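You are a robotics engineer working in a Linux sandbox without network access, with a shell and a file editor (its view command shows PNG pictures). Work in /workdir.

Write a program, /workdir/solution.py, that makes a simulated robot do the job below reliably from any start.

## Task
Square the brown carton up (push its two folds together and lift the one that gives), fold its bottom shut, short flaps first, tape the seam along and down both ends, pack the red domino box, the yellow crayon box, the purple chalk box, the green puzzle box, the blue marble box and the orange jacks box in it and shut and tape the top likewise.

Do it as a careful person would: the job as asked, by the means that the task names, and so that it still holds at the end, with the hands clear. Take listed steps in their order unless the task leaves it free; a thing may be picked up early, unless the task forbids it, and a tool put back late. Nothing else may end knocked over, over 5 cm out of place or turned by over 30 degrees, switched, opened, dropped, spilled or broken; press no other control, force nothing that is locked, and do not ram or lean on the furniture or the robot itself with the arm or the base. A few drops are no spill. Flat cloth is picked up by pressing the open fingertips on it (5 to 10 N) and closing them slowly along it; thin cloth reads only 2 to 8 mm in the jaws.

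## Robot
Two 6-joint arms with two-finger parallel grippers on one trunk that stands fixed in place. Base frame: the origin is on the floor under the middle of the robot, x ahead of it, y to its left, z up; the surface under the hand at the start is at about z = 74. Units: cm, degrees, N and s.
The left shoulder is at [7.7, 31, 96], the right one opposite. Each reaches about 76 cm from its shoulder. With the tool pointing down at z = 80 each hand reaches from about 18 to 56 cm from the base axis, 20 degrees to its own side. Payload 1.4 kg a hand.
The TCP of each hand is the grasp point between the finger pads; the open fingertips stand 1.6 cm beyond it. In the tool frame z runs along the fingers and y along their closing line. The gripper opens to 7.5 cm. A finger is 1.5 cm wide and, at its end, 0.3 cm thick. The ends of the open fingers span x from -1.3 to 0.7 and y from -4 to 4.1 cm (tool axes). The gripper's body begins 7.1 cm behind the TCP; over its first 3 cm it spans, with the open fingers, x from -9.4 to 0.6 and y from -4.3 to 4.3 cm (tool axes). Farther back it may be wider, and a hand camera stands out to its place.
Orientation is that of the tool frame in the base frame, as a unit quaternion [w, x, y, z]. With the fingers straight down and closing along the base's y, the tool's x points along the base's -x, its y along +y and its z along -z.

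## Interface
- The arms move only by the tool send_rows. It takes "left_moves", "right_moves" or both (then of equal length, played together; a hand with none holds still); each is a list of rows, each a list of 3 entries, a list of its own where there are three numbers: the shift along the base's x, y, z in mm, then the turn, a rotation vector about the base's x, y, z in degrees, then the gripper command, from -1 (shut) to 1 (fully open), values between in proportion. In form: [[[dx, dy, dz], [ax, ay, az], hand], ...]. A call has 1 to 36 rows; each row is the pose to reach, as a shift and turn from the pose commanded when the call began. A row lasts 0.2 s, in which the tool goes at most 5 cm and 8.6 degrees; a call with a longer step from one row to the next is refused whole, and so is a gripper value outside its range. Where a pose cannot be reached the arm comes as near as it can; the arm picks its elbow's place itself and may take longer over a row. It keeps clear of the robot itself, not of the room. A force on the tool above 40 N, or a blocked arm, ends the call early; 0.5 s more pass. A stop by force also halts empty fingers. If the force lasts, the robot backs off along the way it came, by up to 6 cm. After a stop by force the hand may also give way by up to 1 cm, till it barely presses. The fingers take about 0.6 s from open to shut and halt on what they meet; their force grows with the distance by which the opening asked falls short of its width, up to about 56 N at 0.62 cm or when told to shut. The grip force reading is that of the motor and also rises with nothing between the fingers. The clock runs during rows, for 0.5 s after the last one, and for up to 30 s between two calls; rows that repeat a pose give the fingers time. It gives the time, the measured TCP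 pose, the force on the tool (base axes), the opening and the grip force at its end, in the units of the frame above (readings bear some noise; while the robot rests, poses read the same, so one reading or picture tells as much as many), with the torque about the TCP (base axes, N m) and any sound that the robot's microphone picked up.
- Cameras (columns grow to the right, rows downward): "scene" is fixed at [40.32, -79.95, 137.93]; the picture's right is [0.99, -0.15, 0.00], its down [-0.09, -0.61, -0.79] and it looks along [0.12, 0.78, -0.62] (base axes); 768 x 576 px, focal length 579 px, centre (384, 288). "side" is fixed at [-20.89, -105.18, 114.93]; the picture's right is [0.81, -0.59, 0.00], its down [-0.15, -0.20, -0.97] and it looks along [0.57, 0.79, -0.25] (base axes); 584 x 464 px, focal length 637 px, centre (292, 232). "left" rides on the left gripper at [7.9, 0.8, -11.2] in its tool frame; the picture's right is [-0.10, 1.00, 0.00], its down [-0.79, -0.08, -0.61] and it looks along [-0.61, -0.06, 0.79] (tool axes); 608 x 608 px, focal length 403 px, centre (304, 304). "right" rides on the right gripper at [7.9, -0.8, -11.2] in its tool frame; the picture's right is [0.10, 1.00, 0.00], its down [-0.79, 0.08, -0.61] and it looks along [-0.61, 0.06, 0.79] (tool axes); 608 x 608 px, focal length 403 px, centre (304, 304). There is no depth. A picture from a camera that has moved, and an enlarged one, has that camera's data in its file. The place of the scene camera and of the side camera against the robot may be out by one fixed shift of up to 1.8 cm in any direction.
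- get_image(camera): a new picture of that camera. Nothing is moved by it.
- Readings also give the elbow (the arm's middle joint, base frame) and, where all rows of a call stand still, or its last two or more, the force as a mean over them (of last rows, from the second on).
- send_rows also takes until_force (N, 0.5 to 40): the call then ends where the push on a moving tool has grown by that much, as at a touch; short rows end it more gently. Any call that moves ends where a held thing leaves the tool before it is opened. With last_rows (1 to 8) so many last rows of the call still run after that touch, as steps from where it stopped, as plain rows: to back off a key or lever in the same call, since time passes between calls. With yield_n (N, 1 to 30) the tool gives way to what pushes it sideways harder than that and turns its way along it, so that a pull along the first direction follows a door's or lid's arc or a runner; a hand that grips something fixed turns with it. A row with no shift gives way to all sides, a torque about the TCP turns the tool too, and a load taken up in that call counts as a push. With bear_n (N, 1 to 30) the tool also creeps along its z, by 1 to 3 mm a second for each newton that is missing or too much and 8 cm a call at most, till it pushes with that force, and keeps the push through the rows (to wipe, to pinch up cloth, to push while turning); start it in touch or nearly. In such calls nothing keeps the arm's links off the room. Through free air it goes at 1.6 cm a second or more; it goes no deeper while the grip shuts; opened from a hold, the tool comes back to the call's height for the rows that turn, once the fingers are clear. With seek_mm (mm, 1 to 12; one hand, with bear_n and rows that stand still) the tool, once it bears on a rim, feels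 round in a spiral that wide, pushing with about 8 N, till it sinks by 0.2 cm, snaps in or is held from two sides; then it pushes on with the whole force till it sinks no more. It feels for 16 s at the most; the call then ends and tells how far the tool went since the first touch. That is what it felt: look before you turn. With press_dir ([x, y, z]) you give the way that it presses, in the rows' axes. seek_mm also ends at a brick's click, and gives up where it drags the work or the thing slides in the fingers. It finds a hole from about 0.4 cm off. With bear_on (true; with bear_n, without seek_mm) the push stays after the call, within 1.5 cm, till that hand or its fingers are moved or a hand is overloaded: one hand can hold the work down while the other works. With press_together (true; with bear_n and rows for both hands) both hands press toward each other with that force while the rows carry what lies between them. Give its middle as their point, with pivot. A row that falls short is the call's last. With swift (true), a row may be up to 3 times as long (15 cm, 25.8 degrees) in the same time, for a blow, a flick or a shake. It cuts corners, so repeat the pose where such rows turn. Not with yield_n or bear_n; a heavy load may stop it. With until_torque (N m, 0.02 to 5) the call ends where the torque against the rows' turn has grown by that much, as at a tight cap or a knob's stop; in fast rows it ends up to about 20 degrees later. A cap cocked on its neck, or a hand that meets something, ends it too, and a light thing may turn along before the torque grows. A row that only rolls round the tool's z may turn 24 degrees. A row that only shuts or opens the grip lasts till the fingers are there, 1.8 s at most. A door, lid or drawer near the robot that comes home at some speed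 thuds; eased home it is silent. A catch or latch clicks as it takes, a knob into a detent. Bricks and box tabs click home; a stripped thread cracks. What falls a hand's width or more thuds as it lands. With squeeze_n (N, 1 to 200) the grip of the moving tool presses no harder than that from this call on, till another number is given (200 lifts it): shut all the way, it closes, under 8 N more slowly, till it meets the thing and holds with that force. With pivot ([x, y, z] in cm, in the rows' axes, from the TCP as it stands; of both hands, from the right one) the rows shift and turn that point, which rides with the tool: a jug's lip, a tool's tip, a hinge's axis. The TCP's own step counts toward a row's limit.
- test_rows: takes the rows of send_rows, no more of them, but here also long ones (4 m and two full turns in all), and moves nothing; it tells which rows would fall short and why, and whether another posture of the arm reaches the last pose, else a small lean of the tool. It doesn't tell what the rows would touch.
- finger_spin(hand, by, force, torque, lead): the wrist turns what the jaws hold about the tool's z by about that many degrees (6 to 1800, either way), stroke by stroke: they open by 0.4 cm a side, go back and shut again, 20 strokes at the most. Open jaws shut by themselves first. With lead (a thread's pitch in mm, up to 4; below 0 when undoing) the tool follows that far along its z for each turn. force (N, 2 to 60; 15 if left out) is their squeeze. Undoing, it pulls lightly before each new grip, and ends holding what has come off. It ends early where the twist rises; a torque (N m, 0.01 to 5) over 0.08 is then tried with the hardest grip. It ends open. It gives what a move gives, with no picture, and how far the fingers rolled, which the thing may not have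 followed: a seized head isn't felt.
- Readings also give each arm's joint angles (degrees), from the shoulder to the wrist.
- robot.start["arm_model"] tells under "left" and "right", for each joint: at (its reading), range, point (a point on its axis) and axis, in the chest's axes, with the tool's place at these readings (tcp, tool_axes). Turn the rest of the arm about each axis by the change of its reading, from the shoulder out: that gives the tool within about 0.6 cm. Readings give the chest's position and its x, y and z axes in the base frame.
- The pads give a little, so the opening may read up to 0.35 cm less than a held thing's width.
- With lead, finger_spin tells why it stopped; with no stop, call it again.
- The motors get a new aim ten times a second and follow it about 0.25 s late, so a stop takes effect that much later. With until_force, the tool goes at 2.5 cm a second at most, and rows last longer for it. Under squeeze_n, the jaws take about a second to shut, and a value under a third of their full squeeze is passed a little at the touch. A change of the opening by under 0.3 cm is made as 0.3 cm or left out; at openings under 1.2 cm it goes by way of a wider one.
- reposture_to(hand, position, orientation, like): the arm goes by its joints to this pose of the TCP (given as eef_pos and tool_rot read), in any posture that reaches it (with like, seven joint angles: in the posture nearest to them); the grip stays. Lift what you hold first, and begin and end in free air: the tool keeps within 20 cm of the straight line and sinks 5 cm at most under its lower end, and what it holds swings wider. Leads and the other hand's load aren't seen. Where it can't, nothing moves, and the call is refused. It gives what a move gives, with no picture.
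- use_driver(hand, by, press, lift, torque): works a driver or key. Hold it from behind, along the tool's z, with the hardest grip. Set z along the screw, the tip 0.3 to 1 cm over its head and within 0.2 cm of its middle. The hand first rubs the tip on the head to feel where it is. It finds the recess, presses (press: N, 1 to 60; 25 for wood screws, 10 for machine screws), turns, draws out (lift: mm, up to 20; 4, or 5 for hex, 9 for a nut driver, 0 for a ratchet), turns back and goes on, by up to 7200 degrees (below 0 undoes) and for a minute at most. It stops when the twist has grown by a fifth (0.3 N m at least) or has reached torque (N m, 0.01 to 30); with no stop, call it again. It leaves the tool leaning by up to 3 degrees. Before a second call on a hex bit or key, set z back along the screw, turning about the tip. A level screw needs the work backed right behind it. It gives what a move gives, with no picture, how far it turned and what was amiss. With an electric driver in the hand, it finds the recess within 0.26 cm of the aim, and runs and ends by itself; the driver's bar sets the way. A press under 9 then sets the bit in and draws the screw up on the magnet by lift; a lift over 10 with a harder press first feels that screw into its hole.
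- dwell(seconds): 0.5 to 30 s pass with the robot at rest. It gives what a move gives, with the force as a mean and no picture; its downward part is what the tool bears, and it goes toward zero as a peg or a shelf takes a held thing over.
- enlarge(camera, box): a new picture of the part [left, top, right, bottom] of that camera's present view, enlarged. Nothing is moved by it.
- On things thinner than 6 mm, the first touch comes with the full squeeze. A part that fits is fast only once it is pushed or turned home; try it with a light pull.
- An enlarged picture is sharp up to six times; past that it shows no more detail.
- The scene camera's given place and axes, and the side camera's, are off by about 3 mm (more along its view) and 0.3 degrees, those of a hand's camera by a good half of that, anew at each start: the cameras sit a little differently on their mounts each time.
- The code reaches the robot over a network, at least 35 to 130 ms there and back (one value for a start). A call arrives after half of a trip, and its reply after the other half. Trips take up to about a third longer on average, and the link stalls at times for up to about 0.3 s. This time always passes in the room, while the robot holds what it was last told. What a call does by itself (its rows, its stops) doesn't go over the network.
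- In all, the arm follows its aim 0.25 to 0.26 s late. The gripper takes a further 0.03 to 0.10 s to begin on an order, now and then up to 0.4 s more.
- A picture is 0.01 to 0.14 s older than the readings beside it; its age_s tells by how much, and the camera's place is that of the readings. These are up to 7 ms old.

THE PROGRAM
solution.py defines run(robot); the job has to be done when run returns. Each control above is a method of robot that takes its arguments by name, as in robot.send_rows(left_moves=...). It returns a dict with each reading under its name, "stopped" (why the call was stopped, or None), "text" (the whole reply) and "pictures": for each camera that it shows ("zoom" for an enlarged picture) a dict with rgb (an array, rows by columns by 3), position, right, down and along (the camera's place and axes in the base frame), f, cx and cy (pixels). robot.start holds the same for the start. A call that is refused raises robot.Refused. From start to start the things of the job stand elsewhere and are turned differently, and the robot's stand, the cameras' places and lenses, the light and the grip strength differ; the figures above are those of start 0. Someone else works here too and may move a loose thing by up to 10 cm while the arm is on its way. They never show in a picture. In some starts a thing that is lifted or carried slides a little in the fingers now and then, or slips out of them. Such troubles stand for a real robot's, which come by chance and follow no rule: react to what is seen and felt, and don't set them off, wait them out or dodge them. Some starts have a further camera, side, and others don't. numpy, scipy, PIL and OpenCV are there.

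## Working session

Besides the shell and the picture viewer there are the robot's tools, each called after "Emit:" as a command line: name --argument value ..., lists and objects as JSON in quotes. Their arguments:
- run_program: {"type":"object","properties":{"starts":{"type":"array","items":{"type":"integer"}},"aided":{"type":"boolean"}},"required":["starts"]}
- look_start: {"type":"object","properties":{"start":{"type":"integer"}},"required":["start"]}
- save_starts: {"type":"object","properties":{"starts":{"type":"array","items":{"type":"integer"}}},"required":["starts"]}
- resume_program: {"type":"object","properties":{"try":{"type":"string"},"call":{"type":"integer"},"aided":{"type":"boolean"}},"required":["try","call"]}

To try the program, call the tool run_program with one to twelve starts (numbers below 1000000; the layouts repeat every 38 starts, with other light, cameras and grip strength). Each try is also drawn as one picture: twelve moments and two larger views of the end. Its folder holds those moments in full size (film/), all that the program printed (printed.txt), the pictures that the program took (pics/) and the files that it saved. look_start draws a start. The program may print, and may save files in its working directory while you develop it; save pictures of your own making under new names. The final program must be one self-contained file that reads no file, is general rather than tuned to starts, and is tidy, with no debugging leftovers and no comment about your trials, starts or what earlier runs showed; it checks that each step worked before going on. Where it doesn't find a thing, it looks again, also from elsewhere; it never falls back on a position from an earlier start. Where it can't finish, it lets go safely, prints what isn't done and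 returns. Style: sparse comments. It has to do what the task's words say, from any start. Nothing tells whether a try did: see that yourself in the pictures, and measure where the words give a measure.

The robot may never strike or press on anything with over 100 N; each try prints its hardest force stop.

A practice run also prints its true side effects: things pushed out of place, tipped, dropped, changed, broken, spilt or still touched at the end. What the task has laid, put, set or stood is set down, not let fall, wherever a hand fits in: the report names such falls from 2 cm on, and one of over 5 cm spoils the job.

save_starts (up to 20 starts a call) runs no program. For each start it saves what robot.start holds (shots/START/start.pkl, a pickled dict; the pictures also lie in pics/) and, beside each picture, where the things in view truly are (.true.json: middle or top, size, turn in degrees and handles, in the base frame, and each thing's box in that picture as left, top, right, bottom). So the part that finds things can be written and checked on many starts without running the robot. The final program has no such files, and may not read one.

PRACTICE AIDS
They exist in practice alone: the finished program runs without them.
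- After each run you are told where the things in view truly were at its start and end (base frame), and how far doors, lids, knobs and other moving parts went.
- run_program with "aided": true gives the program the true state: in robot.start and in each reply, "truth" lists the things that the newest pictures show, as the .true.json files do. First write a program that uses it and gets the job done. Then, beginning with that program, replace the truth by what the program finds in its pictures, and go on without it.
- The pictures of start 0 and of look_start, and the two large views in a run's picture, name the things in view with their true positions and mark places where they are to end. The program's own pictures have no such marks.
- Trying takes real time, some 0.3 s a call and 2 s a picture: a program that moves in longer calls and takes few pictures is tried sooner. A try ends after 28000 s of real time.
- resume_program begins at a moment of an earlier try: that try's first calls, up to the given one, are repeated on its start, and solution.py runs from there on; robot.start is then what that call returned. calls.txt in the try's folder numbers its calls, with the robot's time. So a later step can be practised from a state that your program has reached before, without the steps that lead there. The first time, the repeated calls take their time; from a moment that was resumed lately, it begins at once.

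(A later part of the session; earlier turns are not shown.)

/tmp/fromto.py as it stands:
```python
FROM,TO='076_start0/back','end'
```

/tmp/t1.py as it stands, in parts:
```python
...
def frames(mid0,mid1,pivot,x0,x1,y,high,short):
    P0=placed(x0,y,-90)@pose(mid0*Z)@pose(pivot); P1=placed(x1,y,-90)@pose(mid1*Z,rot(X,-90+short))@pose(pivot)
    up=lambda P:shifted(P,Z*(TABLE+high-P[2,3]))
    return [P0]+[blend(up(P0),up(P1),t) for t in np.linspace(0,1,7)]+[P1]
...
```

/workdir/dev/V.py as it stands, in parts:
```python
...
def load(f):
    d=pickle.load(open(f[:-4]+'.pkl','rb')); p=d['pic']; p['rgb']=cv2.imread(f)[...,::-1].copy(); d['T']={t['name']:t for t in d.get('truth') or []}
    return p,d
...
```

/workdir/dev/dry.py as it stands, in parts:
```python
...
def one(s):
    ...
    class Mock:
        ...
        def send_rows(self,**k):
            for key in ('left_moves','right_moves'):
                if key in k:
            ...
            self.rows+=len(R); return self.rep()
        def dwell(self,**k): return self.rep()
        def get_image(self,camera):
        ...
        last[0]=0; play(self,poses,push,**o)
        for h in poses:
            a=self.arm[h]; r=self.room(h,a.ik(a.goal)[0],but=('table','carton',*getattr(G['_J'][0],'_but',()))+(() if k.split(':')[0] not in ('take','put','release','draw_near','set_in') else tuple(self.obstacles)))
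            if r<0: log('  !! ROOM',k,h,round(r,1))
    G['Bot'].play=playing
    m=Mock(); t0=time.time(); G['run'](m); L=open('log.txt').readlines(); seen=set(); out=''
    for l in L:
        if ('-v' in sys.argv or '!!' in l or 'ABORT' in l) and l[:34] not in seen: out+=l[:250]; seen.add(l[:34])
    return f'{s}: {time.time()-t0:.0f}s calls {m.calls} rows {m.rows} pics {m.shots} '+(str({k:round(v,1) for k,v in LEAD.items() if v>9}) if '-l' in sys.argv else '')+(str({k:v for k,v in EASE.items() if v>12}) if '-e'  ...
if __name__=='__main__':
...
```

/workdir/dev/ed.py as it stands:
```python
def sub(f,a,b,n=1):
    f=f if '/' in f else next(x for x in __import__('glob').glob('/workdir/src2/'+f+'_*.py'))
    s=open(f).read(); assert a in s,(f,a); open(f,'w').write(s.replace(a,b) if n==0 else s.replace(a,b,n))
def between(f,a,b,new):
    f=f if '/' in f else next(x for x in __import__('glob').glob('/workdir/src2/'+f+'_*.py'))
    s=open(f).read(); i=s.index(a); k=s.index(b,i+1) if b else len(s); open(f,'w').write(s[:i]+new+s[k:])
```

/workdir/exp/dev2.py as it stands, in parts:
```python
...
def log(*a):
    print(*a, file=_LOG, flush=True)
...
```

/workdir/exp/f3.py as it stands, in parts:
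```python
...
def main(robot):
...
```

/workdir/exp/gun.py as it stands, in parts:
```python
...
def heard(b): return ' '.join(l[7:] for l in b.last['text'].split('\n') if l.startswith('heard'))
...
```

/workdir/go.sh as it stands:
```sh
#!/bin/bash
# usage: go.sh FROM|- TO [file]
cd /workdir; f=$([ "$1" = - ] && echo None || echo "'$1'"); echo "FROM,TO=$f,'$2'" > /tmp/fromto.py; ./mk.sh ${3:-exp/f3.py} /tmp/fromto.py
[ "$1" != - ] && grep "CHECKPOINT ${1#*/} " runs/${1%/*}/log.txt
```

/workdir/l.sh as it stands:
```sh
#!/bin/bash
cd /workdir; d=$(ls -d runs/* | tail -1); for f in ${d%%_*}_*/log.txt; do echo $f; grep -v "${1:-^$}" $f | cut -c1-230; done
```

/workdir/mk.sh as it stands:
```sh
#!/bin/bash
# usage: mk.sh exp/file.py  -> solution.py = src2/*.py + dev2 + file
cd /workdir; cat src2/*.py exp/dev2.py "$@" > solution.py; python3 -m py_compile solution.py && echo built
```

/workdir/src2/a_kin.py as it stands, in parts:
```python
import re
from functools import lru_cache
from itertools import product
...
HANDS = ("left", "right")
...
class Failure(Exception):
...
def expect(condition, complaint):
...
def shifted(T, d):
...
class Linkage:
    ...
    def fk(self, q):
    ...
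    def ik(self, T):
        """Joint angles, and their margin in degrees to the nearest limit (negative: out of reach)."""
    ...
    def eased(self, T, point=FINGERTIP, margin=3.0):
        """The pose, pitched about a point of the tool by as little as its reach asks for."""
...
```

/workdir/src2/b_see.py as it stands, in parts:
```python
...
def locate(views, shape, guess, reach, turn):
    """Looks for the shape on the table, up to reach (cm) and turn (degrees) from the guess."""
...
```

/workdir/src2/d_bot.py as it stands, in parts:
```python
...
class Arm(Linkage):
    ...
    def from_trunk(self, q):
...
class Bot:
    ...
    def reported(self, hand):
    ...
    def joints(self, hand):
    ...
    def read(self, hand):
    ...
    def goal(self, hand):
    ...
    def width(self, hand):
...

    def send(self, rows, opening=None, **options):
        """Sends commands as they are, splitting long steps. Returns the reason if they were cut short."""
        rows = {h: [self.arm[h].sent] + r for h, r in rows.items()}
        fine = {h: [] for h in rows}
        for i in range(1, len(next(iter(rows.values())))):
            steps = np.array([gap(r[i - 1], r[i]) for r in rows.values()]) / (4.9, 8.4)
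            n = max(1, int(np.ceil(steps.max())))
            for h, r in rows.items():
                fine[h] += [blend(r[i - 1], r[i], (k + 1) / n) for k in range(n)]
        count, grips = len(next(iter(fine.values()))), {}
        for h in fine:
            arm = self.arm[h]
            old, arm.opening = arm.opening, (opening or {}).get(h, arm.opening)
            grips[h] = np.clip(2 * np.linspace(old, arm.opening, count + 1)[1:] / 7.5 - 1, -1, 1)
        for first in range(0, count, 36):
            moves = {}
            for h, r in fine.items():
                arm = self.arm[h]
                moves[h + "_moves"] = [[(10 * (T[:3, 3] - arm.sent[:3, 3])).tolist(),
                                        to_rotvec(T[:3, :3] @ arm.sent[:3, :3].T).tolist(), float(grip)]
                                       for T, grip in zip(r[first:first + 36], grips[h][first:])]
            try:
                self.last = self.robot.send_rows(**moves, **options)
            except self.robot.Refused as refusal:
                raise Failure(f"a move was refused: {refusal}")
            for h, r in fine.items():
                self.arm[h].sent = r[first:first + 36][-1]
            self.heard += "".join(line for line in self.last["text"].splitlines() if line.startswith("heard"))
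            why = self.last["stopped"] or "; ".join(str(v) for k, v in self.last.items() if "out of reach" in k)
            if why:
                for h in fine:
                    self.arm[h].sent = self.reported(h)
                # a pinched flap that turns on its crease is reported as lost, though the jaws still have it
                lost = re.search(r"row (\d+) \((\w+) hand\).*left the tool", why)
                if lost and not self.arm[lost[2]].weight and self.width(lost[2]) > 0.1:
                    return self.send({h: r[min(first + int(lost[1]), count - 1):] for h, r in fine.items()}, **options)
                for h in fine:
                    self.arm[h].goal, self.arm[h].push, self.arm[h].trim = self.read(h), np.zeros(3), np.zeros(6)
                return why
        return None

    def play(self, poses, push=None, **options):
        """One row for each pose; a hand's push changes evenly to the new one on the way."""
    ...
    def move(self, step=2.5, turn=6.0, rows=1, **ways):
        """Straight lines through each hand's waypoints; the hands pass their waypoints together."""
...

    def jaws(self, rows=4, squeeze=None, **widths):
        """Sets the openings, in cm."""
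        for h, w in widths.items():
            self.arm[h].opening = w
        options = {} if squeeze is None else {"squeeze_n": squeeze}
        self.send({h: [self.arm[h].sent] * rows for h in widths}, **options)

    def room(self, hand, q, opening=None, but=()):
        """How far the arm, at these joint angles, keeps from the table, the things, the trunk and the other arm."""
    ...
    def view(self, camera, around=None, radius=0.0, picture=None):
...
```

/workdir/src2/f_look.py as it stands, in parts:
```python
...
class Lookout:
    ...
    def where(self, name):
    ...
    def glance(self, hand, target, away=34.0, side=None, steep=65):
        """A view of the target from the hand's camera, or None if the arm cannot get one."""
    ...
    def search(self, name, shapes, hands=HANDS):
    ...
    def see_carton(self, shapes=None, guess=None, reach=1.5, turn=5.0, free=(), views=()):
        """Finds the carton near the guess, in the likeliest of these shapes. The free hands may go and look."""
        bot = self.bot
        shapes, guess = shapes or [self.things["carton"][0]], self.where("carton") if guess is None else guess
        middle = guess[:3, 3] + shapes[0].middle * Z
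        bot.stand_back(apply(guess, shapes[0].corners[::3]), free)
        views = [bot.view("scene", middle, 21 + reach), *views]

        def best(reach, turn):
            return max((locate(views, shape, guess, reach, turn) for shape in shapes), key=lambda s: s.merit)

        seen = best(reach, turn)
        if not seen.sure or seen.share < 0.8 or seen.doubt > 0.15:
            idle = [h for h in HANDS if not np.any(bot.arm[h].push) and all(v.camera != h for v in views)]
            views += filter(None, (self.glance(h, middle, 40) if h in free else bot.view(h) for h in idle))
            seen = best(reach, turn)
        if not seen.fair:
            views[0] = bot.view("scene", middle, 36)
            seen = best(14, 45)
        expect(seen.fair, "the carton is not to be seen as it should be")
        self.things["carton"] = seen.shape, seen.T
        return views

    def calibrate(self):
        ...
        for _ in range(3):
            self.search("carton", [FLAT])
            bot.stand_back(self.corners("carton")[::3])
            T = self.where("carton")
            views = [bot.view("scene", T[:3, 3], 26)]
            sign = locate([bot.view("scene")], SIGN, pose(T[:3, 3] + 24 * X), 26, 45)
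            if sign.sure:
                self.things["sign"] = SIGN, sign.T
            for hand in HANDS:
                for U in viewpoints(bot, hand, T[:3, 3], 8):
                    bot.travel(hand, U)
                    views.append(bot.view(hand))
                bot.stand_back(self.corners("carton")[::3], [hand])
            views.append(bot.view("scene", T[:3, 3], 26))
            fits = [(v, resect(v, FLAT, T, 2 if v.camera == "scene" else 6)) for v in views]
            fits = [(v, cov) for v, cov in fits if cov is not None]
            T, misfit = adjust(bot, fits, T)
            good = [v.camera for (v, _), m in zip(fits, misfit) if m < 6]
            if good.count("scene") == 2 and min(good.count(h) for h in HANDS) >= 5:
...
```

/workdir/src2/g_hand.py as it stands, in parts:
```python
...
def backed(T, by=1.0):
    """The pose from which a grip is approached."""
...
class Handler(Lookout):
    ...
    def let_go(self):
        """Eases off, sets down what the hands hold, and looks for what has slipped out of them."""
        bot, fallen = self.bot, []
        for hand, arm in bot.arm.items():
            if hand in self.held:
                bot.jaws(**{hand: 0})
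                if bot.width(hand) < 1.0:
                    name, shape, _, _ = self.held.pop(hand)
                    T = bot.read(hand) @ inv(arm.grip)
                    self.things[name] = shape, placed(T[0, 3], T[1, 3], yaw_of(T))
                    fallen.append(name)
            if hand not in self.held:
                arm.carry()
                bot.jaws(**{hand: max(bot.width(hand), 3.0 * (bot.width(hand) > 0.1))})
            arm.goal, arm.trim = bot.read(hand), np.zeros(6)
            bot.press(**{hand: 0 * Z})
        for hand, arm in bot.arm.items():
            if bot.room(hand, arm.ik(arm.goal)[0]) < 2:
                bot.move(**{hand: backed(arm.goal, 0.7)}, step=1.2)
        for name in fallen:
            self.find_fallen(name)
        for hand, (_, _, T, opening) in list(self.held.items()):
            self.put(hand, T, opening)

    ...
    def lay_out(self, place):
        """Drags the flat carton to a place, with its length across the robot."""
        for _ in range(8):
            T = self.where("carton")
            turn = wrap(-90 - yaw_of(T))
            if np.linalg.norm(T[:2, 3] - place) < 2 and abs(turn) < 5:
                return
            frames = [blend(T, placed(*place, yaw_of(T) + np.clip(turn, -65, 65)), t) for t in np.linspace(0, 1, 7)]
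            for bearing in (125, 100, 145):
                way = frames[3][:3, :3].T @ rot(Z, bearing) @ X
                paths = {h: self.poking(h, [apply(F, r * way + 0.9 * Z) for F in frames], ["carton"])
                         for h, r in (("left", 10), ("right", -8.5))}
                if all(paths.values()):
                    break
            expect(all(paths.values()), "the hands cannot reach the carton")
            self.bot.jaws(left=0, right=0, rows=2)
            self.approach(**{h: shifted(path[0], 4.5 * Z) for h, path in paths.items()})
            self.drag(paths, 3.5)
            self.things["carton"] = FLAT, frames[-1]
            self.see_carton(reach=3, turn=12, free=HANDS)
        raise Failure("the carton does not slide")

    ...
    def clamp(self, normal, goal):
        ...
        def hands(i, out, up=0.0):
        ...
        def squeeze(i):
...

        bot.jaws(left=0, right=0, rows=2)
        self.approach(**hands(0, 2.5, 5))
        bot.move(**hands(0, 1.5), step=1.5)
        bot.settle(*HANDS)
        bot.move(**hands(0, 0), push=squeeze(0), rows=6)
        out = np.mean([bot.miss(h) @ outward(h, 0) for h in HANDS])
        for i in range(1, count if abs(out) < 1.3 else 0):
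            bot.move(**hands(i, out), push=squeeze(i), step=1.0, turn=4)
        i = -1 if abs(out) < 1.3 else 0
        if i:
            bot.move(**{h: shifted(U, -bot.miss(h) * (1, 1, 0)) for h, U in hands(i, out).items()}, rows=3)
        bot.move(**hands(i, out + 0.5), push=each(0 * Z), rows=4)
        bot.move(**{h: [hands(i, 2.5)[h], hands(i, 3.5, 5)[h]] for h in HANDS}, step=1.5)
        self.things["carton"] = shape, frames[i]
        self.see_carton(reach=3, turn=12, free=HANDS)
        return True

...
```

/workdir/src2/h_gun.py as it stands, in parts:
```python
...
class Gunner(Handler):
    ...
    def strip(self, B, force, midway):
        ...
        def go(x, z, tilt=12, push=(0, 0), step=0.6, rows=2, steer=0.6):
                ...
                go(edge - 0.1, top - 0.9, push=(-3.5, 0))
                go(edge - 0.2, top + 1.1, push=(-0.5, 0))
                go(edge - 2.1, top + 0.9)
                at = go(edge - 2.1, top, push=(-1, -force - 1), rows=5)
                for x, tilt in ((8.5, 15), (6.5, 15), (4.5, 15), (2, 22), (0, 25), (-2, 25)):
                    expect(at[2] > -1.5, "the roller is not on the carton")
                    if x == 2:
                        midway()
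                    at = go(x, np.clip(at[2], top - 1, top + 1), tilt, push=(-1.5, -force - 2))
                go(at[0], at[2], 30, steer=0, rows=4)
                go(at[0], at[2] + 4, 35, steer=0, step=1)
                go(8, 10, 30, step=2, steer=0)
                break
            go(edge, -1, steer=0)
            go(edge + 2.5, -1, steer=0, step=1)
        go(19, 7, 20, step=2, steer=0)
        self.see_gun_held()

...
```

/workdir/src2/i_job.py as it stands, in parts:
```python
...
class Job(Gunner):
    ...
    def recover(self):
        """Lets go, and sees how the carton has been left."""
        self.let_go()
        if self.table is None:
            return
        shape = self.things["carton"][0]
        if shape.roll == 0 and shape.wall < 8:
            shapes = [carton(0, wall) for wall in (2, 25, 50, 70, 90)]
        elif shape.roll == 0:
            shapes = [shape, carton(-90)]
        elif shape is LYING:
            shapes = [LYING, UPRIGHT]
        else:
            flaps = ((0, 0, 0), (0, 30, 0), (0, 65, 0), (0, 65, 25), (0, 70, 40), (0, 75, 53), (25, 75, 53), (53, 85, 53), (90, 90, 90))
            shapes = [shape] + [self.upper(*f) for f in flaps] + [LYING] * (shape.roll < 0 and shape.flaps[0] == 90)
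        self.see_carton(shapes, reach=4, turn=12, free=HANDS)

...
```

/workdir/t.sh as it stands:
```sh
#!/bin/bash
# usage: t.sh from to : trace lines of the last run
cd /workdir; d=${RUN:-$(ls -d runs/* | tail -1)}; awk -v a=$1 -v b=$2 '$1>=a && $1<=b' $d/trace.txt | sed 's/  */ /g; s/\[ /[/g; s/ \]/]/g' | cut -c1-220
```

```bash
cd /workdir && cat > /tmp/e.py <<'EOF'
exec(open('/workdir/dev/ed.py').read())
between('d','''            if why:
                for h in fine:
                    self.arm[h].sent = self.reported(h)''','''        return None

    def play''','''            if why:
                row = re.search(r"row (\\d+)", why)
                done = min(first + int(row[1] if row else 1), count)
                for h, r in fine.items():
                    self.arm[h].sent = self.reported(h) if self.last["stopped"] else r[done - 1]
                # a pinched flap that turns on its crease is reported as lost, though the jaws still have it
                lost = re.search(r"\\((\\w+) hand\\).*left the tool", why)
                if lost and not self.arm[lost[1]].weight and self.width(lost[1]) > 0.1:
                    return self.send({h: r[min(done, count - 1):] for h, r in fine.items()}, **options)
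                for h in fine:
                    self.arm[h].goal, self.arm[h].push, self.arm[h].trim = self.read(h), np.zeros(3), np.zeros(6)
                return why
''')
sub('d','''    def jaws(self''','''    def back_off(self, hand):
        """After a mishap: takes the hand clear, and makes sure of the pose that the robot counts its rows from."""
        arm = self.arm[hand]
        if self.room(hand, arm.ik(arm.goal)[0]) < 2:
            least = min(0.0, arm.from_trunk(arm.ik(arm.goal)[0])) - 0.3
            ways = [3.2 * Z - 2.5 * arm.goal[:3, 2], 5 * Z, 5 * Z + 2 * X, 4 * Z + 4 * X]
            goals = [arm.eased(shifted(arm.goal, way), arm.tip) for way in ways]
            self.move(**{hand: next((T for T in goals if arm.from_trunk(arm.ik(T)[0]) > least), goals[-1])}, step=1.2)
        x, y, z, w = Rotation.from_matrix(arm.sent[:3, :3]).as_quat().tolist()
        with suppress(self.robot.Refused):
            self.last = self.robot.reposture_to(hand=hand, position=arm.sent[:3, 3].tolist(), orientation=[w, x, y, z],
                                                like=list(self.last[hand + "_joint angles"]))

    def jaws(self''')
sub('a','from functools','from contextlib import suppress\nfrom functools')
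sub('g','''        for hand, arm in bot.arm.items():
            if bot.room(hand, arm.ik(arm.goal)[0]) < 2:
                bot.move(**{hand: backed(arm.goal, 0.7)}, step=1.2)
''','''        for hand in HANDS:
            bot.back_off(hand)
''')
sub('g','''            bot.move(**hands(i, out), push=squeeze(i), step=1.0, turn=4)
''','''            self.things["carton"] = shape, frames[i]
            bot.move(**hands(i, out), push=squeeze(i), step=1.0, turn=4)
''')
sub('g','''        self.things["carton"] = shape, frames[i]
        self.see_carton(reach=3, turn=12, free=HANDS)
        return True''','''        self.see_carton(reach=3, turn=12, free=HANDS)
        return True''')
between('f','''        def best(reach, turn):''','''        expect(seen.fair, "the carton is not''','''        def best(reach, turn):
            return max((locate(views, shape, guess, reach, turn) for shape in shapes), key=lambda s: s.merit)

        seen = best(reach, turn)
        if not seen.sure or seen.share < 0.8 or seen.doubt > 0.15:
            idle = [h for h in HANDS if not np.any(bot.arm[h].push) and all(v.camera != h for v in views)]
            views += filter(None, (self.glance(h, middle, 40) if h in free else bot.view(h) for h in idle))
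            seen = best(reach, turn)
        if not seen.fair or seen.merit < 0.8:
            views[0] = bot.view("scene", middle, 36)
            near, far = best(reach, turn), best(14, 60)
            if far.fair and (not seen.fair or far.merit > near.merit + 0.1):
                seen = far
''')
sub('i','self.see_carton(shapes, reach=4, turn=12, free=HANDS)','self.see_carton(shapes, reach=6, turn=30, free=HANDS)')
sub('h','''                    at = go(x, np.clip(at[2], top - 1, top + 1), tilt, push=(-1.5, -force - 2))
''','''                    rips = bot.heard.count("rip")
                    at = go(x, np.clip(at[2], top - 1, top + 1), tilt, push=(-1.5, -force - 3))
                    force = min(force + (bot.heard.count("rip") == rips), 8)
''')
EOF
python3 /tmp/e.py; head -20 src2/a_kin.py; python3 -c "
import pickle; s=pickle.load(open('/workdir/shots/0/start.pkl','rb')); print([k for k in s], s['left_joint angles'] if 'left_joint angles' in s else None)"; ./go.sh 078_start0/half2 end
```

```text
import re
from contextlib import suppress
from functools import lru_cache
from itertools import product

import cv2
import numpy as np
from scipy import ndimage
from scipy.optimize import least_squares
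from scipy.spatial.transform import Rotation

# ---------------------------------------------------------------- geometry

X, Y, Z = np.eye(3)
TABLE = 74.0
HANDS = ("left", "right")
OTHER = {"left": "right", "right": "left"}
DOWN = np.diag([-1.0, 1.0, -1.0])
Q_LOW = np.array([-148.0, -88, 2, -88, 2, -118])
Q_HIGH = np.array([173.0, 118, 175, 88, 178, 118])
['stopped', 'text', 'clock', 'left_eef_pos', 'left_tool_rot', 'left_contact_force', 'left_wrist_torque', 'left_gripper_width', 'left_grasp_force', 'left_joint angles', 'left_elbow', 'right_eef_pos', 'right_tool_rot', 'right_contact_force', 'right_wrist_torque', 'right_gripper_width', 'right_grasp_force', 'right_joint angles', 'right_elbow', 'chest position', 'chest axes', 'pictures', 'arm_model'] [-30.9, 6.0, 0.0, 96.4, 78.1, 90.6, -30.5]
built
CHECKPOINT half2 call 1242 t 1956.8 real 471
```

Emit:
resume_program --try "078_start0" --call 1242 --aided true

```text
start 0: the program ran to its end; ended at 1999 s after 32 calls; force stops 0; side effects: post carton right is still touched; picture: runs/079_start0/film.png
truly, at the start (base frame, cm): brown carton middle [49.4, -17.4, 74.2], turned -98.0 degrees; red domino box middle [37.5, 9.6, 75.7], turned -49.0 degrees; brown carton inside top [45.4, -16.8, 81.8], turned -98.0 degrees; yellow crayon box middle [51.6, 4.5, 75.1], turned -126.0 degrees; purple chalk box middle [56.7, 30.0, 75.3], turned 27.0 degrees; green puzzle box middle [37.5, 21.0, 75.8], turned -34.0 degrees; blue marble box middle [53.7, 18.2, 75.8], turned -5.0 degrees; orange jacks box middle [64.0, 5.9, 75.5], turned -16.0 degrees; brown carton left bottom flap middle [41.9, -12.7, 74.8], turned to 0.0 degrees (shut 90.0, open 0.0); brown carton front bottom flap middle [41.1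, -16.2, 74.2], turned to 0.0 degrees (shut 90.0, open 0.0); brown carton left wall middle [49.9, -13.9, 74.8], turned to 2.0 degrees (shut 90.0, open 0.0); brown carton back bottom flap middle [38.9, -31.0, 75.1], turned to 0.0 degrees (shut 90.0, open 0.0); brown carton right bottom flap middle [38.8, -34.5, 74.4], turned to -0.0 degrees (shut 90.0, open 0.0); brown carton back wall middle [47.2, -32.2, 75.1], turned to 178.0 degrees (shut 90.0, open 0.0); brown carton left top flap middle [57.8, -15.0, 74.8], turned to 0.0 degrees (shut 90.0, open 0.0); pink gift tray middle [50.0, 62.8, 76.5], turned -90.0 degrees
truly, at the end (base frame, cm): brown carton middle [39.0, -18.2, 78.7], turned 129.0 degrees; orange jacks box middle [64.7, 5.4, 75.5], turned -16.0 degrees; brown carton left wall middle [51.8, -21.9, 78.7], turned to 87.4 degrees (shut 90.0, open 0.0); brown carton right wall middle [37.8, -4.4, 78.7], turned to 87.4 degrees (shut 90.0, open 0.0); brown carton right bottom flap middle [40.3, -7.3, 74.5], turned to 89.7 degrees (shut 90.0, open 0.0); brown carton left top flap middle [49.3, -19.0, 82.9], turned to 90.0 degrees (shut 90.0, open 0.0); brown carton right top flap middle [40.3, -7.3, 82.9], turned to 90.0 degrees (shut 90.0, open 0.0); brown carton front bottom flap middle [42.0, -15.9, 74.2], turned to 90.0 degrees (shut 90.0, open 0.0); brown carton front top flap middle [42.0, -15.9, 83.3], turned to 90.2 degrees (shut 90.0, open 0.0); brown carton back bottom flap middle [47.6, -10.5, 74.2], turned to 90.0 degrees (shut 90.0, open 0.0); brown carton back top flap middle [47.6, -10.5, 83.3], turned to 90.3 degrees (shut 90.0, open 0.0); brown carton back wall middle [50.6, -8.1, 78.7], turned to 92.6 degrees (shut 90.0, open 0.0); red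 tape gun middle [47.3, -57.5, 76.9], turned 39.0 degrees; leaflet middle [85.0, -21.1, 87.3], turned -89.0 degrees
truly, parts that move: brown carton left bottom flap turns from 90 (shut) to 0 (open) degrees: 0 at the start, 0 to 0 on the way, 0 at the end; brown carton front bottom flap turns from 90 (shut) to 0 (open) degrees: 0 at the start, 0 to 90 on the way, 90 at the end; brown carton left wall turns from 90 (shut) to 0 (open) degrees: 2 at the start, 2 to 87.7 on the way, 87.4 at the end; brown carton back bottom flap turns from 90 (shut) to 0 (open) degrees: 0 at the start, 0 to 90 on the way, 90 at the end; brown carton right bottom flap turns from 90 (shut) to 0 (open) degrees: -0 at the start, -0 to 89.7 on the way, 89.7 at the end; brown carton back wall turns from 90 (shut) to 0 (open) degrees: 178 at the start, 92.2 to 178 on the way, 92.6 at the end; brown carton left top flap turns from 90 (shut) to 0 (open) degrees: 0 at the start, -1.5 to 116.5 on the way, 90 at the end; brown carton right top flap turns from 90 (shut) to 0 (open) degrees: 1.5 at the start, 1.4 to 128.1 on the way, 90 at the end
```

```bash
cd /workdir && ./l.sh | cut -c1-200; ./t.sh 1259 1280 | cut -c1-170
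```

```text
runs/079_start0/log.txt
  !! STOP slide:1506>clamp:1483 row 3 (row 3: the arm would meet the robot's body; short by 0.9 cm and 1.0 degrees)
  !! FAIL slide:1506>clamp:1483 row 3 (row 3: the arm would meet the robot's body; short by 0.9 cm and 1.0 degrees)
  !! STOP let_go:1278>back_off:769 row 2 (row 2: the arm would meet the robot's body; short by 0.8 cm and 0.0 degrees)
  !! FAIL let_go:1278>back_off:769 row 2 (row 2: the arm would meet the robot's body; short by 0.8 cm and 0.0 degrees)
  !! STOP let_go:1278>back_off:769 row 3 (row 3: the arm would meet the robot's body; short by 1.1 cm and 0.0 degrees)
  !! FAIL let_go:1278>back_off:769 row 3 (row 3: the arm would meet the robot's body; short by 1.1 cm and 0.0 degrees)
  !! STOP recover:2186>let_go:1276 row 1 (row 1: joint 4 at its end (1 is at the shoulder); short by 2.4 cm and 2.0 degrees)
  !! FAIL recover:2186>let_go:1276 row 1 (row 1: joint 4 at its end (1 is at the shoulder); short by 2.4 cm and 2.0 degrees)
ABORT Failure('row 1 (row 1: joint 4 at its end (1 is at the shoulder); short by 2.4 cm and 2.0 degrees)') [('main', 2409), ('persist', 2207), ('recover', 2186), ('let_go', 1276), ('press', 737), ('_p
  TRUE abort [39.0, -18.2, 78.7] yaw 129.0 tilt 90 wall 87.4 bbf=90 btf=90 fbf=90 ftf=90 ltf=90 rbf=90 rtf=90
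1259 slide:1506>clamp:1481 l [35.2 -5.1 77.4] e[0.5 0.2 -0.7] r2 w0.0 p[4. -4. -0.] r [51.8 -21.2 78.7] e[0.9 -0.3 0.7] r3 w0.0 p[-4. 4. -0.]
1260 slide:1506>clamp:1482 l [34.6 -5.2 77.6] e[0.1 -0.3 -0.4] r3 w0.0 r [52.1 -21.5 79.2] e[0.4 -0.1 1.2] r3 w0.0
1261 slide:1506>clamp:1483 l [32.8 -3.4 77.3] e[0. 0. 0.] r0 w0.0 r [53.5 -23.1 80.1] e[0. 0. 0.] r0 w0.0
1262 let_go:1274>jaws:780 l [32.9 -3.4 77.4] e[0. -0. 0.1] r0 w0.0
1263 recover:2186>let_go:1276 l [33.2 -4.6 75.4] e[0.4 -1.2 -2.] r3 w0.0
1264 let_go:1274>jaws:780 r [53.3 -23.1 80.2] e[-0.2 0. 0.1] r1 w0.0
1265 recover:2186>let_go:1276 r [52.7 -22.7 78.7] e[-0.6 0.4 -1.5] r1 w0.0
1266 let_go:1278>back_off:769 l [33. -4.4 76.] e[0. 0. 0.] r0 w0.0
1267 let_go:1274>jaws:780 l [33. -4.4 76.] e[-0. 0. 0.] r0 w0.0
1268 recover:2186>let_go:1276 l [33.7 -6.1 74.7] e[0.8 -1.7 -1.3] r5 w0.0
1269 let_go:1274>jaws:780 r [52.8 -22.7 78.7] e[-0.5 0.4 -1.4] r0 w0.0
1270 recover:2186>let_go:1276 r [52.4 -22.4 77.7] e[-0.4 0.3 -1.1] r0 w0.0
1271 let_go:1278>back_off:769 l [33.1 -5.4 74.5] e[0. 0. 0.] r0 w0.0
1272 let_go:1274>jaws:780 l [33.1 -5.3 74.5] e[-0. 0. -0.] r0 w0.0
1273 recover:2186>let_go:1276 l [34. -6.6 74.8] e[0. 0. 0.] r0 w0.0
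```

```bash
cd /workdir && cat > exp/x1.py <<'EOF'
def main(robot):
    f=open('/workdir/runs/079_start0/joints.pk','rb'); K={}
    try:
        while True: n,name,k,_=pickle.load(f); K[n]=k
    except EOFError: pass
    s=robot.start
    def pos(r): return [r[h+'_eef_pos'] for h in HANDS]
    log('start',pos(s))
    for h in HANDS: log(h,np.round([r[0] for r in K[1261][h+'_moves']],1).tolist())
    t=robot.test_rows(**K[1261]); log('TEST',t['text'][:900])
    r=robot.send_rows(**K[1261]); log([l for l in r['text'].splitlines() if not l.startswith(('left_','right_','chest'))]); log(pos(r), r['stopped'])
    r=robot.dwell(seconds=1); log('dwell',pos(r))
    z=[[[0,0,0],[0,0,0],-1]]*3
    r=robot.send_rows(left_moves=z,right_moves=z); log('zero',pos(r),r['stopped'])
    for h in HANDS:
        p=np.array(r[h+'_eef_pos'])+(2,0,5)
        try: r=robot.reposture_to(hand=h,position=p.tolist(),orientation=r[h+'_tool_rot'],like=r[h+'_joint angles']); log('repost',h,p,r[h+'_eef_pos'],r['clock'],r['text'][:150])
        except robot.Refused as e: log('refused',e)
        r=robot.send_rows(**{h+'_moves':z}); log('zero',pos(r),r['stopped'])
        try: r=robot.reposture_to(hand=h,position=p.tolist(),orientation=r[h+'_tool_rot'],like=r[h+'_joint angles']); log('repost',h,p,r[h+'_eef_pos'],r['clock'])
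        except robot.Refused as e: log('refused',e)
EOF
./go.sh - end exp/x1.py
```

```text
built
```

Emit:
resume_program --try "079_start0" --call 1260

```text
start 0: the program ran to its end; ended at 1992 s after 10 calls; force stops 0; side effects: none; picture: runs/080_start0/film.png
truly, at the start (base frame, cm): brown carton middle [49.4, -17.4, 74.2], turned -98.0 degrees; red domino box middle [37.5, 9.6, 75.7], turned -49.0 degrees; brown carton inside top [45.4, -16.8, 81.8], turned -98.0 degrees; yellow crayon box middle [51.6, 4.5, 75.1], turned -126.0 degrees; purple chalk box middle [56.7, 30.0, 75.3], turned 27.0 degrees; green puzzle box middle [37.5, 21.0, 75.8], turned -34.0 degrees; blue marble box middle [53.7, 18.2, 75.8], turned -5.0 degrees; orange jacks box middle [64.0, 5.9, 75.5], turned -16.0 degrees; brown carton left bottom flap middle [41.9, -12.7, 74.8], turned to 0.0 degrees (shut 90.0, open 0.0); brown carton front bottom flap middle [41.1, -16.2, 74.2], turned to 0.0 degrees (shut 90.0, open 0.0); brown carton left wall middle [49.9, -13.9, 74.8], turned to 2.0 degrees (shut 90.0, open 0.0); brown carton back bottom flap middle [38.9, -31.0, 75.1], turned to 0.0 degrees (shut 90.0, open 0.0); brown carton right bottom flap middle [38.8, -34.5, 74.4], turned to -0.0 degrees (shut 90.0, open 0.0); brown carton back wall middle [47.2, -32.2, 75.1], turned to 178.0 degrees (shut 90.0, open 0.0); brown carton left top flap middle [57.8, -15.0, 74.8], turned to 0.0 degrees (shut 90.0, open 0.0); pink gift tray middle [50.0, 62.8, 76.5], turned -90.0 degrees
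truly, at the end (base frame, cm): brown carton middle [38.5, -17.7, 78.7], turned 128.0 degrees; orange jacks box middle [64.7, 5.4, 75.5], turned -16.0 degrees; brown carton right wall middle [37.5, -3.9, 78.7], turned to 87.4 degrees (shut 90.0, open 0.0); brown carton right top flap middle [40.0, -6.8, 82.9], turned to 90.0 degrees (shut 90.0, open 0.0); brown carton left wall middle [51.3, -21.5, 78.7], turned to 87.4 degrees (shut 90.0, open 0.0); brown carton left top flap middle [48.8, -18.6, 82.9], turned to 90.0 degrees (shut 90.0, open 0.0); brown carton left bottom flap middle [48.8, -18.6, 74.5], turned to 89.7 degrees (shut 90.0, open 0.0); brown carton front top flap middle [41.5, -15.3, 83.3], turned to 90.2 degrees (shut 90.0, open 0.0); brown carton back top flap middle [47.2, -10.1, 83.3], turned to 90.3 degrees (shut 90.0, open 0.0); brown carton front bottom flap middle [41.5, -15.3, 74.2], turned to 90.0 degrees (shut 90.0, open 0.0); brown carton back wall middle [50.2, -7.7, 78.7], turned to 92.6 degrees (shut 90.0, open 0.0); leaflet middle [85.0, -21.1, 87.3], turned -89.0 degrees; red tape gun middle [47.3, -57.5, 76.9], turned 39.0 degrees
truly, parts that move: brown carton left bottom flap turns from 90 (shut) to 0 (open) degrees: 0 at the start, 0 to 89.7 on the way, 89.7 at the end; brown carton front bottom flap turns from 90 (shut) to 0 (open) degrees: 0 at the start, 0 to 90 on the way, 90 at the end; brown carton left wall turns from 90 (shut) to 0 (open) degrees: 2 at the start, 2 to 87.4 on the way, 87.4 at the end; brown carton back bottom flap turns from 90 (shut) to 0 (open) degrees: 0 at the start, 0 to 0 on the way, 0 at the end; brown carton right bottom flap turns from 90 (shut) to 0 (open) degrees: -0 at the start, -0 to -0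 on the way, -0 at the end; brown carton back wall turns from 90 (shut) to 0 (open) degrees: 178 at the start, 92.6 to 178 on the way, 92.6 at the end; brown carton left top flap turns from 90 (shut) to 0 (open) degrees: 0 at the start, 0 to 90 on the way, 90 at the end; brown carton right top flap turns from 90 (shut) to 0 (open) degrees: 90 at the start, 90 to 90 on the way, 90 at the end
```

```bash
cd /workdir && ./l.sh | cut -c1-900
```

```text
runs/080_start0/log.txt
start [[33.67, -5.06, 79.8], [52.32, -22.92, 80.32]]
left [[-8.5, 8.2, -0.7], [-14.0, 18.1, -1.9], [-17.8, 22.0, 5.9], [-20.1, 24.3, 18.2], [-22.4, 26.6, 30.4], [-24.7, 28.9, 42.7], [-24.7, 28.9, 42.7], [-24.7, 28.9, 42.7]]
right [[7.7, -8.1, 0.6], [15.2, -16.1, 1.1], [18.2, -18.0, 20.5], [19.0, -19.5, 33.2], [19.8, -21.1, 45.9], [20.4, -22.6, 58.6], [20.4, -22.6, 58.6], [20.4, -22.6, 58.6]]
TEST left hand would fall short: row 3, 4, 5, 6, 7, 8 (row 3: the arm would meet the robot's body; short by 0.9 cm and 1.0 degrees; another posture of the arm reaches the last pose)
['clock: 1983.7', "left hand out of reach, approached as far as the arm can: row 3 (row 3: the arm would meet the robot's body; short by 0.9 cm and 1.0 degrees)", "left joints allow a turn about the tool's z of: [10.0, -20.0]", "r
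[[31.92, -3.33, 79.59], [53.76, -24.42, 81.55]] None
dwell [[31.97, -3.38, 79.79], [53.63, -24.4, 81.61]]
zero [[31.96, -3.39, 79.8], [53.64, -24.41, 81.61]] None
repost left [33.96 -3.39 84.8 ] [34.29, -3.66, 85.58] 1987.3 clock: 1987.3
left_eef_pos: [34.29, -3.66, 85.58]
left_tool_rot: [0.245, -0.28, 0.782, -0.5]
left_contact_force: [-1.1, -0.2, -0.9]
left_wrist_torque:
zero [[33.84, -3.25, 84.33], [53.66, -24.42, 81.63]] None
repost left [33.96 -3.39 84.8 ] [33.78, -3.23, 84.24] 1989.2
repost right [ 55.66 -24.43  86.63] [56.59, -24.65, 87.23] 1990.1 clock: 1990.1
left_eef_pos: [33.71, -3.21, 84.15]
left_tool_rot: [0.232, -0.284, 0.8, -0.475]
left_contact_force: [-0.2, 0.4, -4.2]
left_wrist_torque:
zero [[33.72, -3.21, 84.16], [56.28, -24.62, 87.78]] None
repost right [ 55.66 -24.43  86.63] [54.96, -24.41, 85.77] 1992.1
```

```bash
cd /workdir && cat > /tmp/e.py <<'EOF'
exec(open('/workdir/dev/ed.py').read())
between('d','''            try:
                self.last = self.robot.send_rows''','''            for h, r in fine.items():
                self.arm[h].sent = r[first:first + 36][-1]''','''            try:
                if any(self.cramped(h, T) for h, r in fine.items() for T in r[first:first + 36][::-2]):
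                    verdict = self.robot.test_rows(**moves)["text"]
                    expect("fall short" not in verdict, verdict)
                self.last = self.robot.send_rows(**moves, **options)
            except self.robot.Refused as refusal:
                raise Failure(f"a move was refused: {refusal}")
''')
between('d','''                row = re.search(r"row (\\d+)", why)''','''                for h in fine:
                    self.arm[h].goal, self.arm[h].push''','''                for h in fine:
                    lag = 0 if self.last["stopped"] else np.where(self.arm[h].way > 0, *self.arm[h].lag[::-1])
                    self.arm[h].sent = self.arm[h].nominal.fk(self.joints(h) + lag)
                # a pinched flap that turns on its crease is reported as lost, though the jaws still have it
                lost = re.search(r"row (\\d+) \\((\\w+) hand\\).*left the tool", why)
                if lost and not self.arm[lost[2]].weight and self.width(lost[2]) > 0.1:
                    return self.send({h: r[min(first + int(lost[1]), count - 1):] for h, r in fine.items()}, **options)
''')
sub('d','''    def send(self, rows''','''    def cramped(self, hand, T):
        """Whether this command takes the arm close to the trunk or to the other arm."""
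        return self.room(hand, self.arm[hand].nominal.ik(T)[0], but=("table", *self.obstacles)) < 0

    def send(self, rows''')
between('d','''    def back_off(self''','''    def jaws(self''','''    def back_off(self, hand):
        """Takes the hand away from what it is close to."""
        arm = self.arm[hand]
        for way in (3.2 * Z - 2.5 * arm.goal[:3, 2], 5 * Z, 5 * Z + 2 * X, 4 * Z + 4 * X):
            arm.goal = self.read(hand)
            if self.room(hand, self.joints(hand)) > 2:
                return
            with suppress(Failure):
                return self.move(**{hand: shifted(arm.goal, way)}, step=1.2)

''')
EOF
python3 /tmp/e.py; grep -n "def expect" -A4 src2/*.py; grep -n "def ik" -A28 src2/a_kin.py; sed -i 's/        def dwell(self,\*\*k): return self.rep()/&\n        def test_rows(self,**k): self.tests=getattr(self,"tests",0)+1; return {"text":""}/; s/pics {m.shots} /pics {m.shots} tests {getattr(m,"tests",0)} /' dev/dry.py; ./go.sh 078_start0/half2 end
```

```text
src2/a_kin.py:36:def expect(condition, complaint):
src2/a_kin.py-37-    if not condition:
src2/a_kin.py-38-        raise Failure(complaint)
src2/a_kin.py-39-
src2/a_kin.py-40-
165:    def ik(self, T):
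166-        """Joint angles, and their margin in degrees to the nearest limit (negative: out of reach)."""
167-        s = self.side
168-        w = T[:3, 3] - T[:3, :3] @ TCP_FROM_WRIST - self.base
169-        yaw = atand(w[1], w[0])
170-        M = rot(Z, -yaw) @ T[:3, :3] @ DOWN
171-        roll = -np.degrees(np.arcsin(np.clip(M[1, 2], -1, 1)))
172-        pitch, spin = atand(M[0, 2], M[2, 2]), atand(M[1, 0], M[1, 1])
173-        r, h = np.hypot(w[0], w[1]) - 2 + WRIST * sind(pitch), w[2] + WRIST * cosd(pitch)
174-        d = np.hypot(r, h)
175-        bend = np.degrees(np.arccos(np.clip((d * d - UPPER ** 2 - FORE ** 2) / (2 * UPPER * FORE), -1, 1)))
176-        q2 = atand(r, h) - atand(FORE * sind(bend), UPPER + FORE * cosd(bend))
177-        q3 = bend + FORE_BEND
178-        q = vec(-s * yaw, q2, q3, pitch + 180 - q2 - q3, 90 + s * roll, s * spin) - self.offset
179-        return q, min((q - Q_LOW).min(), (Q_HIGH - q).min(), 6 * (UPPER + FORE - 0.4 - d))
180-
181-    def margin(self, *poses):
182-        return min(self.ik(T)[1] for T in poses)
183-
184-    def give(self, q, force, point):
185-        """The degrees by which the joints give while they exert this force at a point of the tool."""
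186-        s = self.side
187-        shoulder, elbow, pitch, wrist, T = self.chain(q)
188-        across = rot(Z, -s * q[0])[:, 1]
189-        axes = [-s * Z, across, across, across, s * np.cross(across, unit(pitch - wrist)), -s * T[:3, 2]]
190-        places = [self.base, shoulder, elbow, pitch, wrist, wrist]
191-        torque = np.einsum("ij,ij->i", axes, np.cross(apply(T, point) - places, force)) / 100
192-        return np.degrees(torque / STIFFNESS)
193-
built
CHECKPOINT half2 call 1242 t 1956.8 real 471
```

Emit:
resume_program --try "078_start0" --call 1242 --aided true

```text
start 0: the program ran to its end; ended at 2517 s after 343 calls; force stops 0; side effects: post carton front top is still touched; post gun is still touched; picture: runs/081_start0/film.png
truly, at the start (base frame, cm): brown carton middle [49.4, -17.4, 74.2], turned -98.0 degrees; red domino box middle [37.5, 9.6, 75.7], turned -49.0 degrees; brown carton inside top [45.4, -16.8, 81.8], turned -98.0 degrees; yellow crayon box middle [51.6, 4.5, 75.1], turned -126.0 degrees; purple chalk box middle [56.7, 30.0, 75.3], turned 27.0 degrees; green puzzle box middle [37.5, 21.0, 75.8], turned -34.0 degrees; blue marble box middle [53.7, 18.2, 75.8], turned -5.0 degrees; orange jacks box middle [64.0, 5.9, 75.5], turned -16.0 degrees; brown carton left bottom flap middle [41.9, -12.7, 74.8], turned to 0.0 degrees (shut 90.0, open 0.0); brown carton front bottom flap middle [41.1, -16.2, 74.2], turned to 0.0 degrees (shut 90.0, open 0.0); brown carton left wall middle [49.9, -13.9, 74.8], turned to 2.0 degrees (shut 90.0, open 0.0); brown carton back bottom flap middle [38.9, -31.0, 75.1], turned to 0.0 degrees (shut 90.0, open 0.0); brown carton right bottom flap middle [38.8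, -34.5, 74.4], turned to -0.0 degrees (shut 90.0, open 0.0); brown carton back wall middle [47.2, -32.2, 75.1], turned to 178.0 degrees (shut 90.0, open 0.0); brown carton left top flap middle [57.8, -15.0, 74.8], turned to 0.0 degrees (shut 90.0, open 0.0); pink gift tray middle [50.0, 62.8, 76.5], turned -90.0 degrees
truly, at the end (base frame, cm): brown carton middle [50.8, -13.5, 78.7], turned -94.0 degrees; orange jacks box middle [64.7, 5.4, 75.5], turned -16.0 degrees; brown carton left top flap middle [43.8, -5.9, 82.9], turned to 90.0 degrees (shut 90.0, open 0.0); brown carton left wall middle [43.8, -2.1, 78.7], turned to 87.5 degrees (shut 90.0, open 0.0); red tape gun middle [40.7, -29.6, 97.4], turned 76.0 degrees; brown carton back top flap middle [39.2, -13.3, 83.3], turned to 90.0 degrees (shut 90.0, open 0.0); brown carton front top flap middle [47.0, -13.2, 83.3], turned to 90.3 degrees (shut 90.0, open 0.0); brown carton back wall middle [35.4, -13.1, 78.7], turned to 92.5 degrees (shut 90.0, open 0.0); brown carton back bottom flap middle [39.2, -13.3, 74.2], turned to 90.0 degrees (shut 90.0, open 0.0); brown carton front bottom flap middle [47.0, -13.2, 74.2], turned to 90.0 degrees (shut 90.0, open 0.0); brown carton right top flap middle [42.5, -20.6, 82.9], turned to 90.0 degrees (shut 90.0, open 0.0); brown carton right wall middle [42.3, -24.4, 78.7], turned to 87.5 degrees (shut 90.0, open 0.0)
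truly, parts that move: brown carton left bottom flap turns from 90 (shut) to 0 (open) degrees: 0 at the start, 0 to 89.7 on the way, 89.7 at the end; brown carton front bottom flap turns from 90 (shut) to 0 (open) degrees: 0 at the start, 0 to 90 on the way, 90 at the end; brown carton left wall turns from 90 (shut) to 0 (open) degrees: 2 at the start, 2 to 87.5 on the way, 87.5 at the end; brown carton back bottom flap turns from 90 (shut) to 0 (open) degrees: 0 at the start, 0 to 90 on the way, 90 at the end; brown carton right bottom flap turns from 90 (shut) to 0 (open) degrees: -0 at the start, -0 to 89.7 on the way, 89.7 at the end; brown carton back wall turns from 90 (shut) to 0 (open) degrees: 178 at the start, 92.5 to 178 on the way, 92.5 at the end; brown carton left top flap turns from 90 (shut) to 0 (open) degrees: 0 at the start, 0 to 90 on the way, 90 at the end; brown carton right top flap turns from 90 (shut) to 0 (open) degrees: 90 at the start, 89.9 to 90.2 on the way, 90 at the end
```

```bash
cd /workdir && ./l.sh | cut -c1-200; python3 dev/dry.py 0,4 -f -e
```

```text
runs/081_start0/log.txt
  !! STOP slide:1509>clamp:1486 row 3 (row 3: the arm would meet the robot's body; short by 1.0 cm and 1.0 degrees)
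  !! FAIL slide:1509>clamp:1486 row 3 (row 3: the arm would meet the robot's body; short by 1.0 cm and 1.0 degrees)
  !! STOP recover:2189>let_go:1279 row 1 (row 1: the arm would meet the robot's body; short by 0.6 cm and 2.0 degrees)
  !! FAIL recover:2189>let_go:1279 row 1 (row 1: the arm would meet the robot's body; short by 0.6 cm and 2.0 degrees)
  !! STOP let_go:1281>back_off:776 row 1 (row 1: the arm would meet the robot's body; short by 1.0 cm and 1.0 degrees)
  !! FAIL let_go:1281>back_off:776 row 1 (row 1: the arm would meet the robot's body; short by 1.0 cm and 1.0 degrees)
  !! STOP let_go:1281>back_off:776 row 1 (row 1: the arm would meet the robot's body; short by 1.0 cm and 2.0 degrees)
  !! FAIL let_go:1281>back_off:776 row 1 (row 1: the arm would meet the robot's body; short by 1.0 cm and 2.0 degrees)
  see persist:2210>recover:2202 (43.0,-13.0,-44)->(44.6,-12.2,-52) r90 w90 n725 sh0.66 sc0.46 v3 | [38.7, -17.4, 78.7] yaw 128.0 tilt 90 wall 87.4 btf=90 fbf=90 ftf=90 ltf=90 rtf=90
  see slide:1509>clamp:1487 (43.0,-13.0,46)->(43.2,-11.7,46) r90 w90 n721 sh0.63 sc0.49 v3 | [48.9, -17.3, 78.7] yaw -134.0 tilt 90 wall 87.4 bbf=90 btf=90 fbf=90 ftf=90 ltf=90 rtf=90
  see slide:1509>clamp:1487 (43.0,-13.0,90)->(43.5,-13.0,84) r90 w90 n734 sh0.69 sc0.44 v3 | [51.2, -13.9, 78.7] yaw -96.0 tilt 90 wall 87.4 bbf=90 btf=90 fbf=90 ftf=90 ltf=90 rbf=90 rtf=90
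  see slide:1509>clamp:1487 (43.0,-13.0,90)->(43.1,-13.1,86) r90 w90 n718 sh0.71 sc0.38 v3 | [50.8, -13.5, 78.7] yaw -94.0 tilt 90 wall 87.4 btf=90 fbf=90 ftf=90 ltf=90 rbf=90 rtf=90
  see slide:1509>clamp:1487 (43.0,-13.0,90)->(43.1,-13.0,86) r90 w90 n718 sh0.72 sc0.42 v3 | [50.8, -13.5, 78.7] yaw -94.0 tilt 90 wall 87.4 btf=90 fbf=90 ftf=90 lbf=90 ltf=90 rbf=90 rtf=90
CHECKPOINT turned2 call 1384 t 2182.2 real 161
  held [-0.2  0.1  0.2  0.3 -0.7 -1.9] mid [ 41.2 -39.4  91.3] tilt 89 ([41.0, -39.4, 90.9], 90)
  !! FAIL strip:1645>up_the_wall:1638 the roller is not on the carton's wall
  see persist:2210>recover:2202 (43.1,-13.0,-94)->(43.0,-12.5,-94) r90 w90 n743 sh0.62 sc0.34 v3 | [50.8, -13.5, 78.7] yaw -94.0 tilt 90 wall 87.4 btf=90 fbf=90 ftf=90 ltf=90 rbf=90 rtf=90
  held [-0.1  0.   0.1  0.2 -1.1 -1.9] mid [ 41.1 -38.7  91.1] tilt 88 ([40.9, -38.7, 90.7], 89)
  !! FAIL strip:1645>up_the_wall:1638 the roller is not on the carton's wall
  see persist:2210>recover:2202 (43.0,-12.5,-94)->(43.0,-13.1,-94) r90 w90 n755 sh0.61 sc0.31 v3 | [50.8, -13.5, 78.7] yaw -94.0 tilt 90 wall 87.5 btf=90 fbf=90 ftf=90 ltf=90 rtf=90
  held [-0.3  0.   0.2  0.3 -0.4 -1.5] mid [ 40.9 -39.2  90.8] tilt 88 ([40.8, -39.2, 90.4], 89)
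  !! FAIL strip:1645>up_the_wall:1638 the roller is not on the carton's wall
  see persist:2210>recover:2202 (43.0,-13.1,-94)->(43.0,-12.5,-94) r90 w90 n738 sh0.63 sc0.34 v3 | [50.8, -13.5, 78.7] yaw -94.0 tilt 90 wall 87.5 btf=90 fbf=90 ftf=90 ltf=90 rbf=90 rtf=90
  held [-0.3  0.1  0.1 -0.  -1.  -1.9] mid [ 41.  -38.7  90.6] tilt 87 ([40.9, -38.7, 90.1], 88)
  !! FAIL strip:1645>up_the_wall:1638 the roller is not on the carton's wall
ABORT Failure("the roller is not on the carton's wall") [('main', 2412), ('persist', 2211), ('tape_on', 2100), ('tape_half', 2068), ('strip', 1645), ('up_the_wall', 1638), ('expect', 38)]
  TRUE abort [50.8, -13.5, 78.7] yaw -94.0 tilt 90 wall 87.5 bbf=90 btf=90 fbf=90 ftf=90 ltf=90 rtf=90
0: 3s calls 51 rows 377 pics 14 tests 0 {}
ABORT ValueError('too many values to unpack (expected 2)') [('main', 2412), ('persist', 2211), ('tape_on', 2100), ('tape_half', 2067), ('hold_down', 2052), ('approach', 1391), ('_viewed', 2301), ('picture', 888), ('g', 2267), ('enlarge', 54), ('rende4: 3s calls 51 rows 377 pics 14 tests 0 {}
ABORT ValueError('too many values to unpack (expected 2)') [('main', 2412), ('persist', 2211), ('tape_on', 2100), ('tape_half', 2067), ('hold_down', 2052), ('approach', 1391), ('_viewed', 2301), ('picture', 888), ('g', 2267), ('enlarge', 54), ('rende
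```

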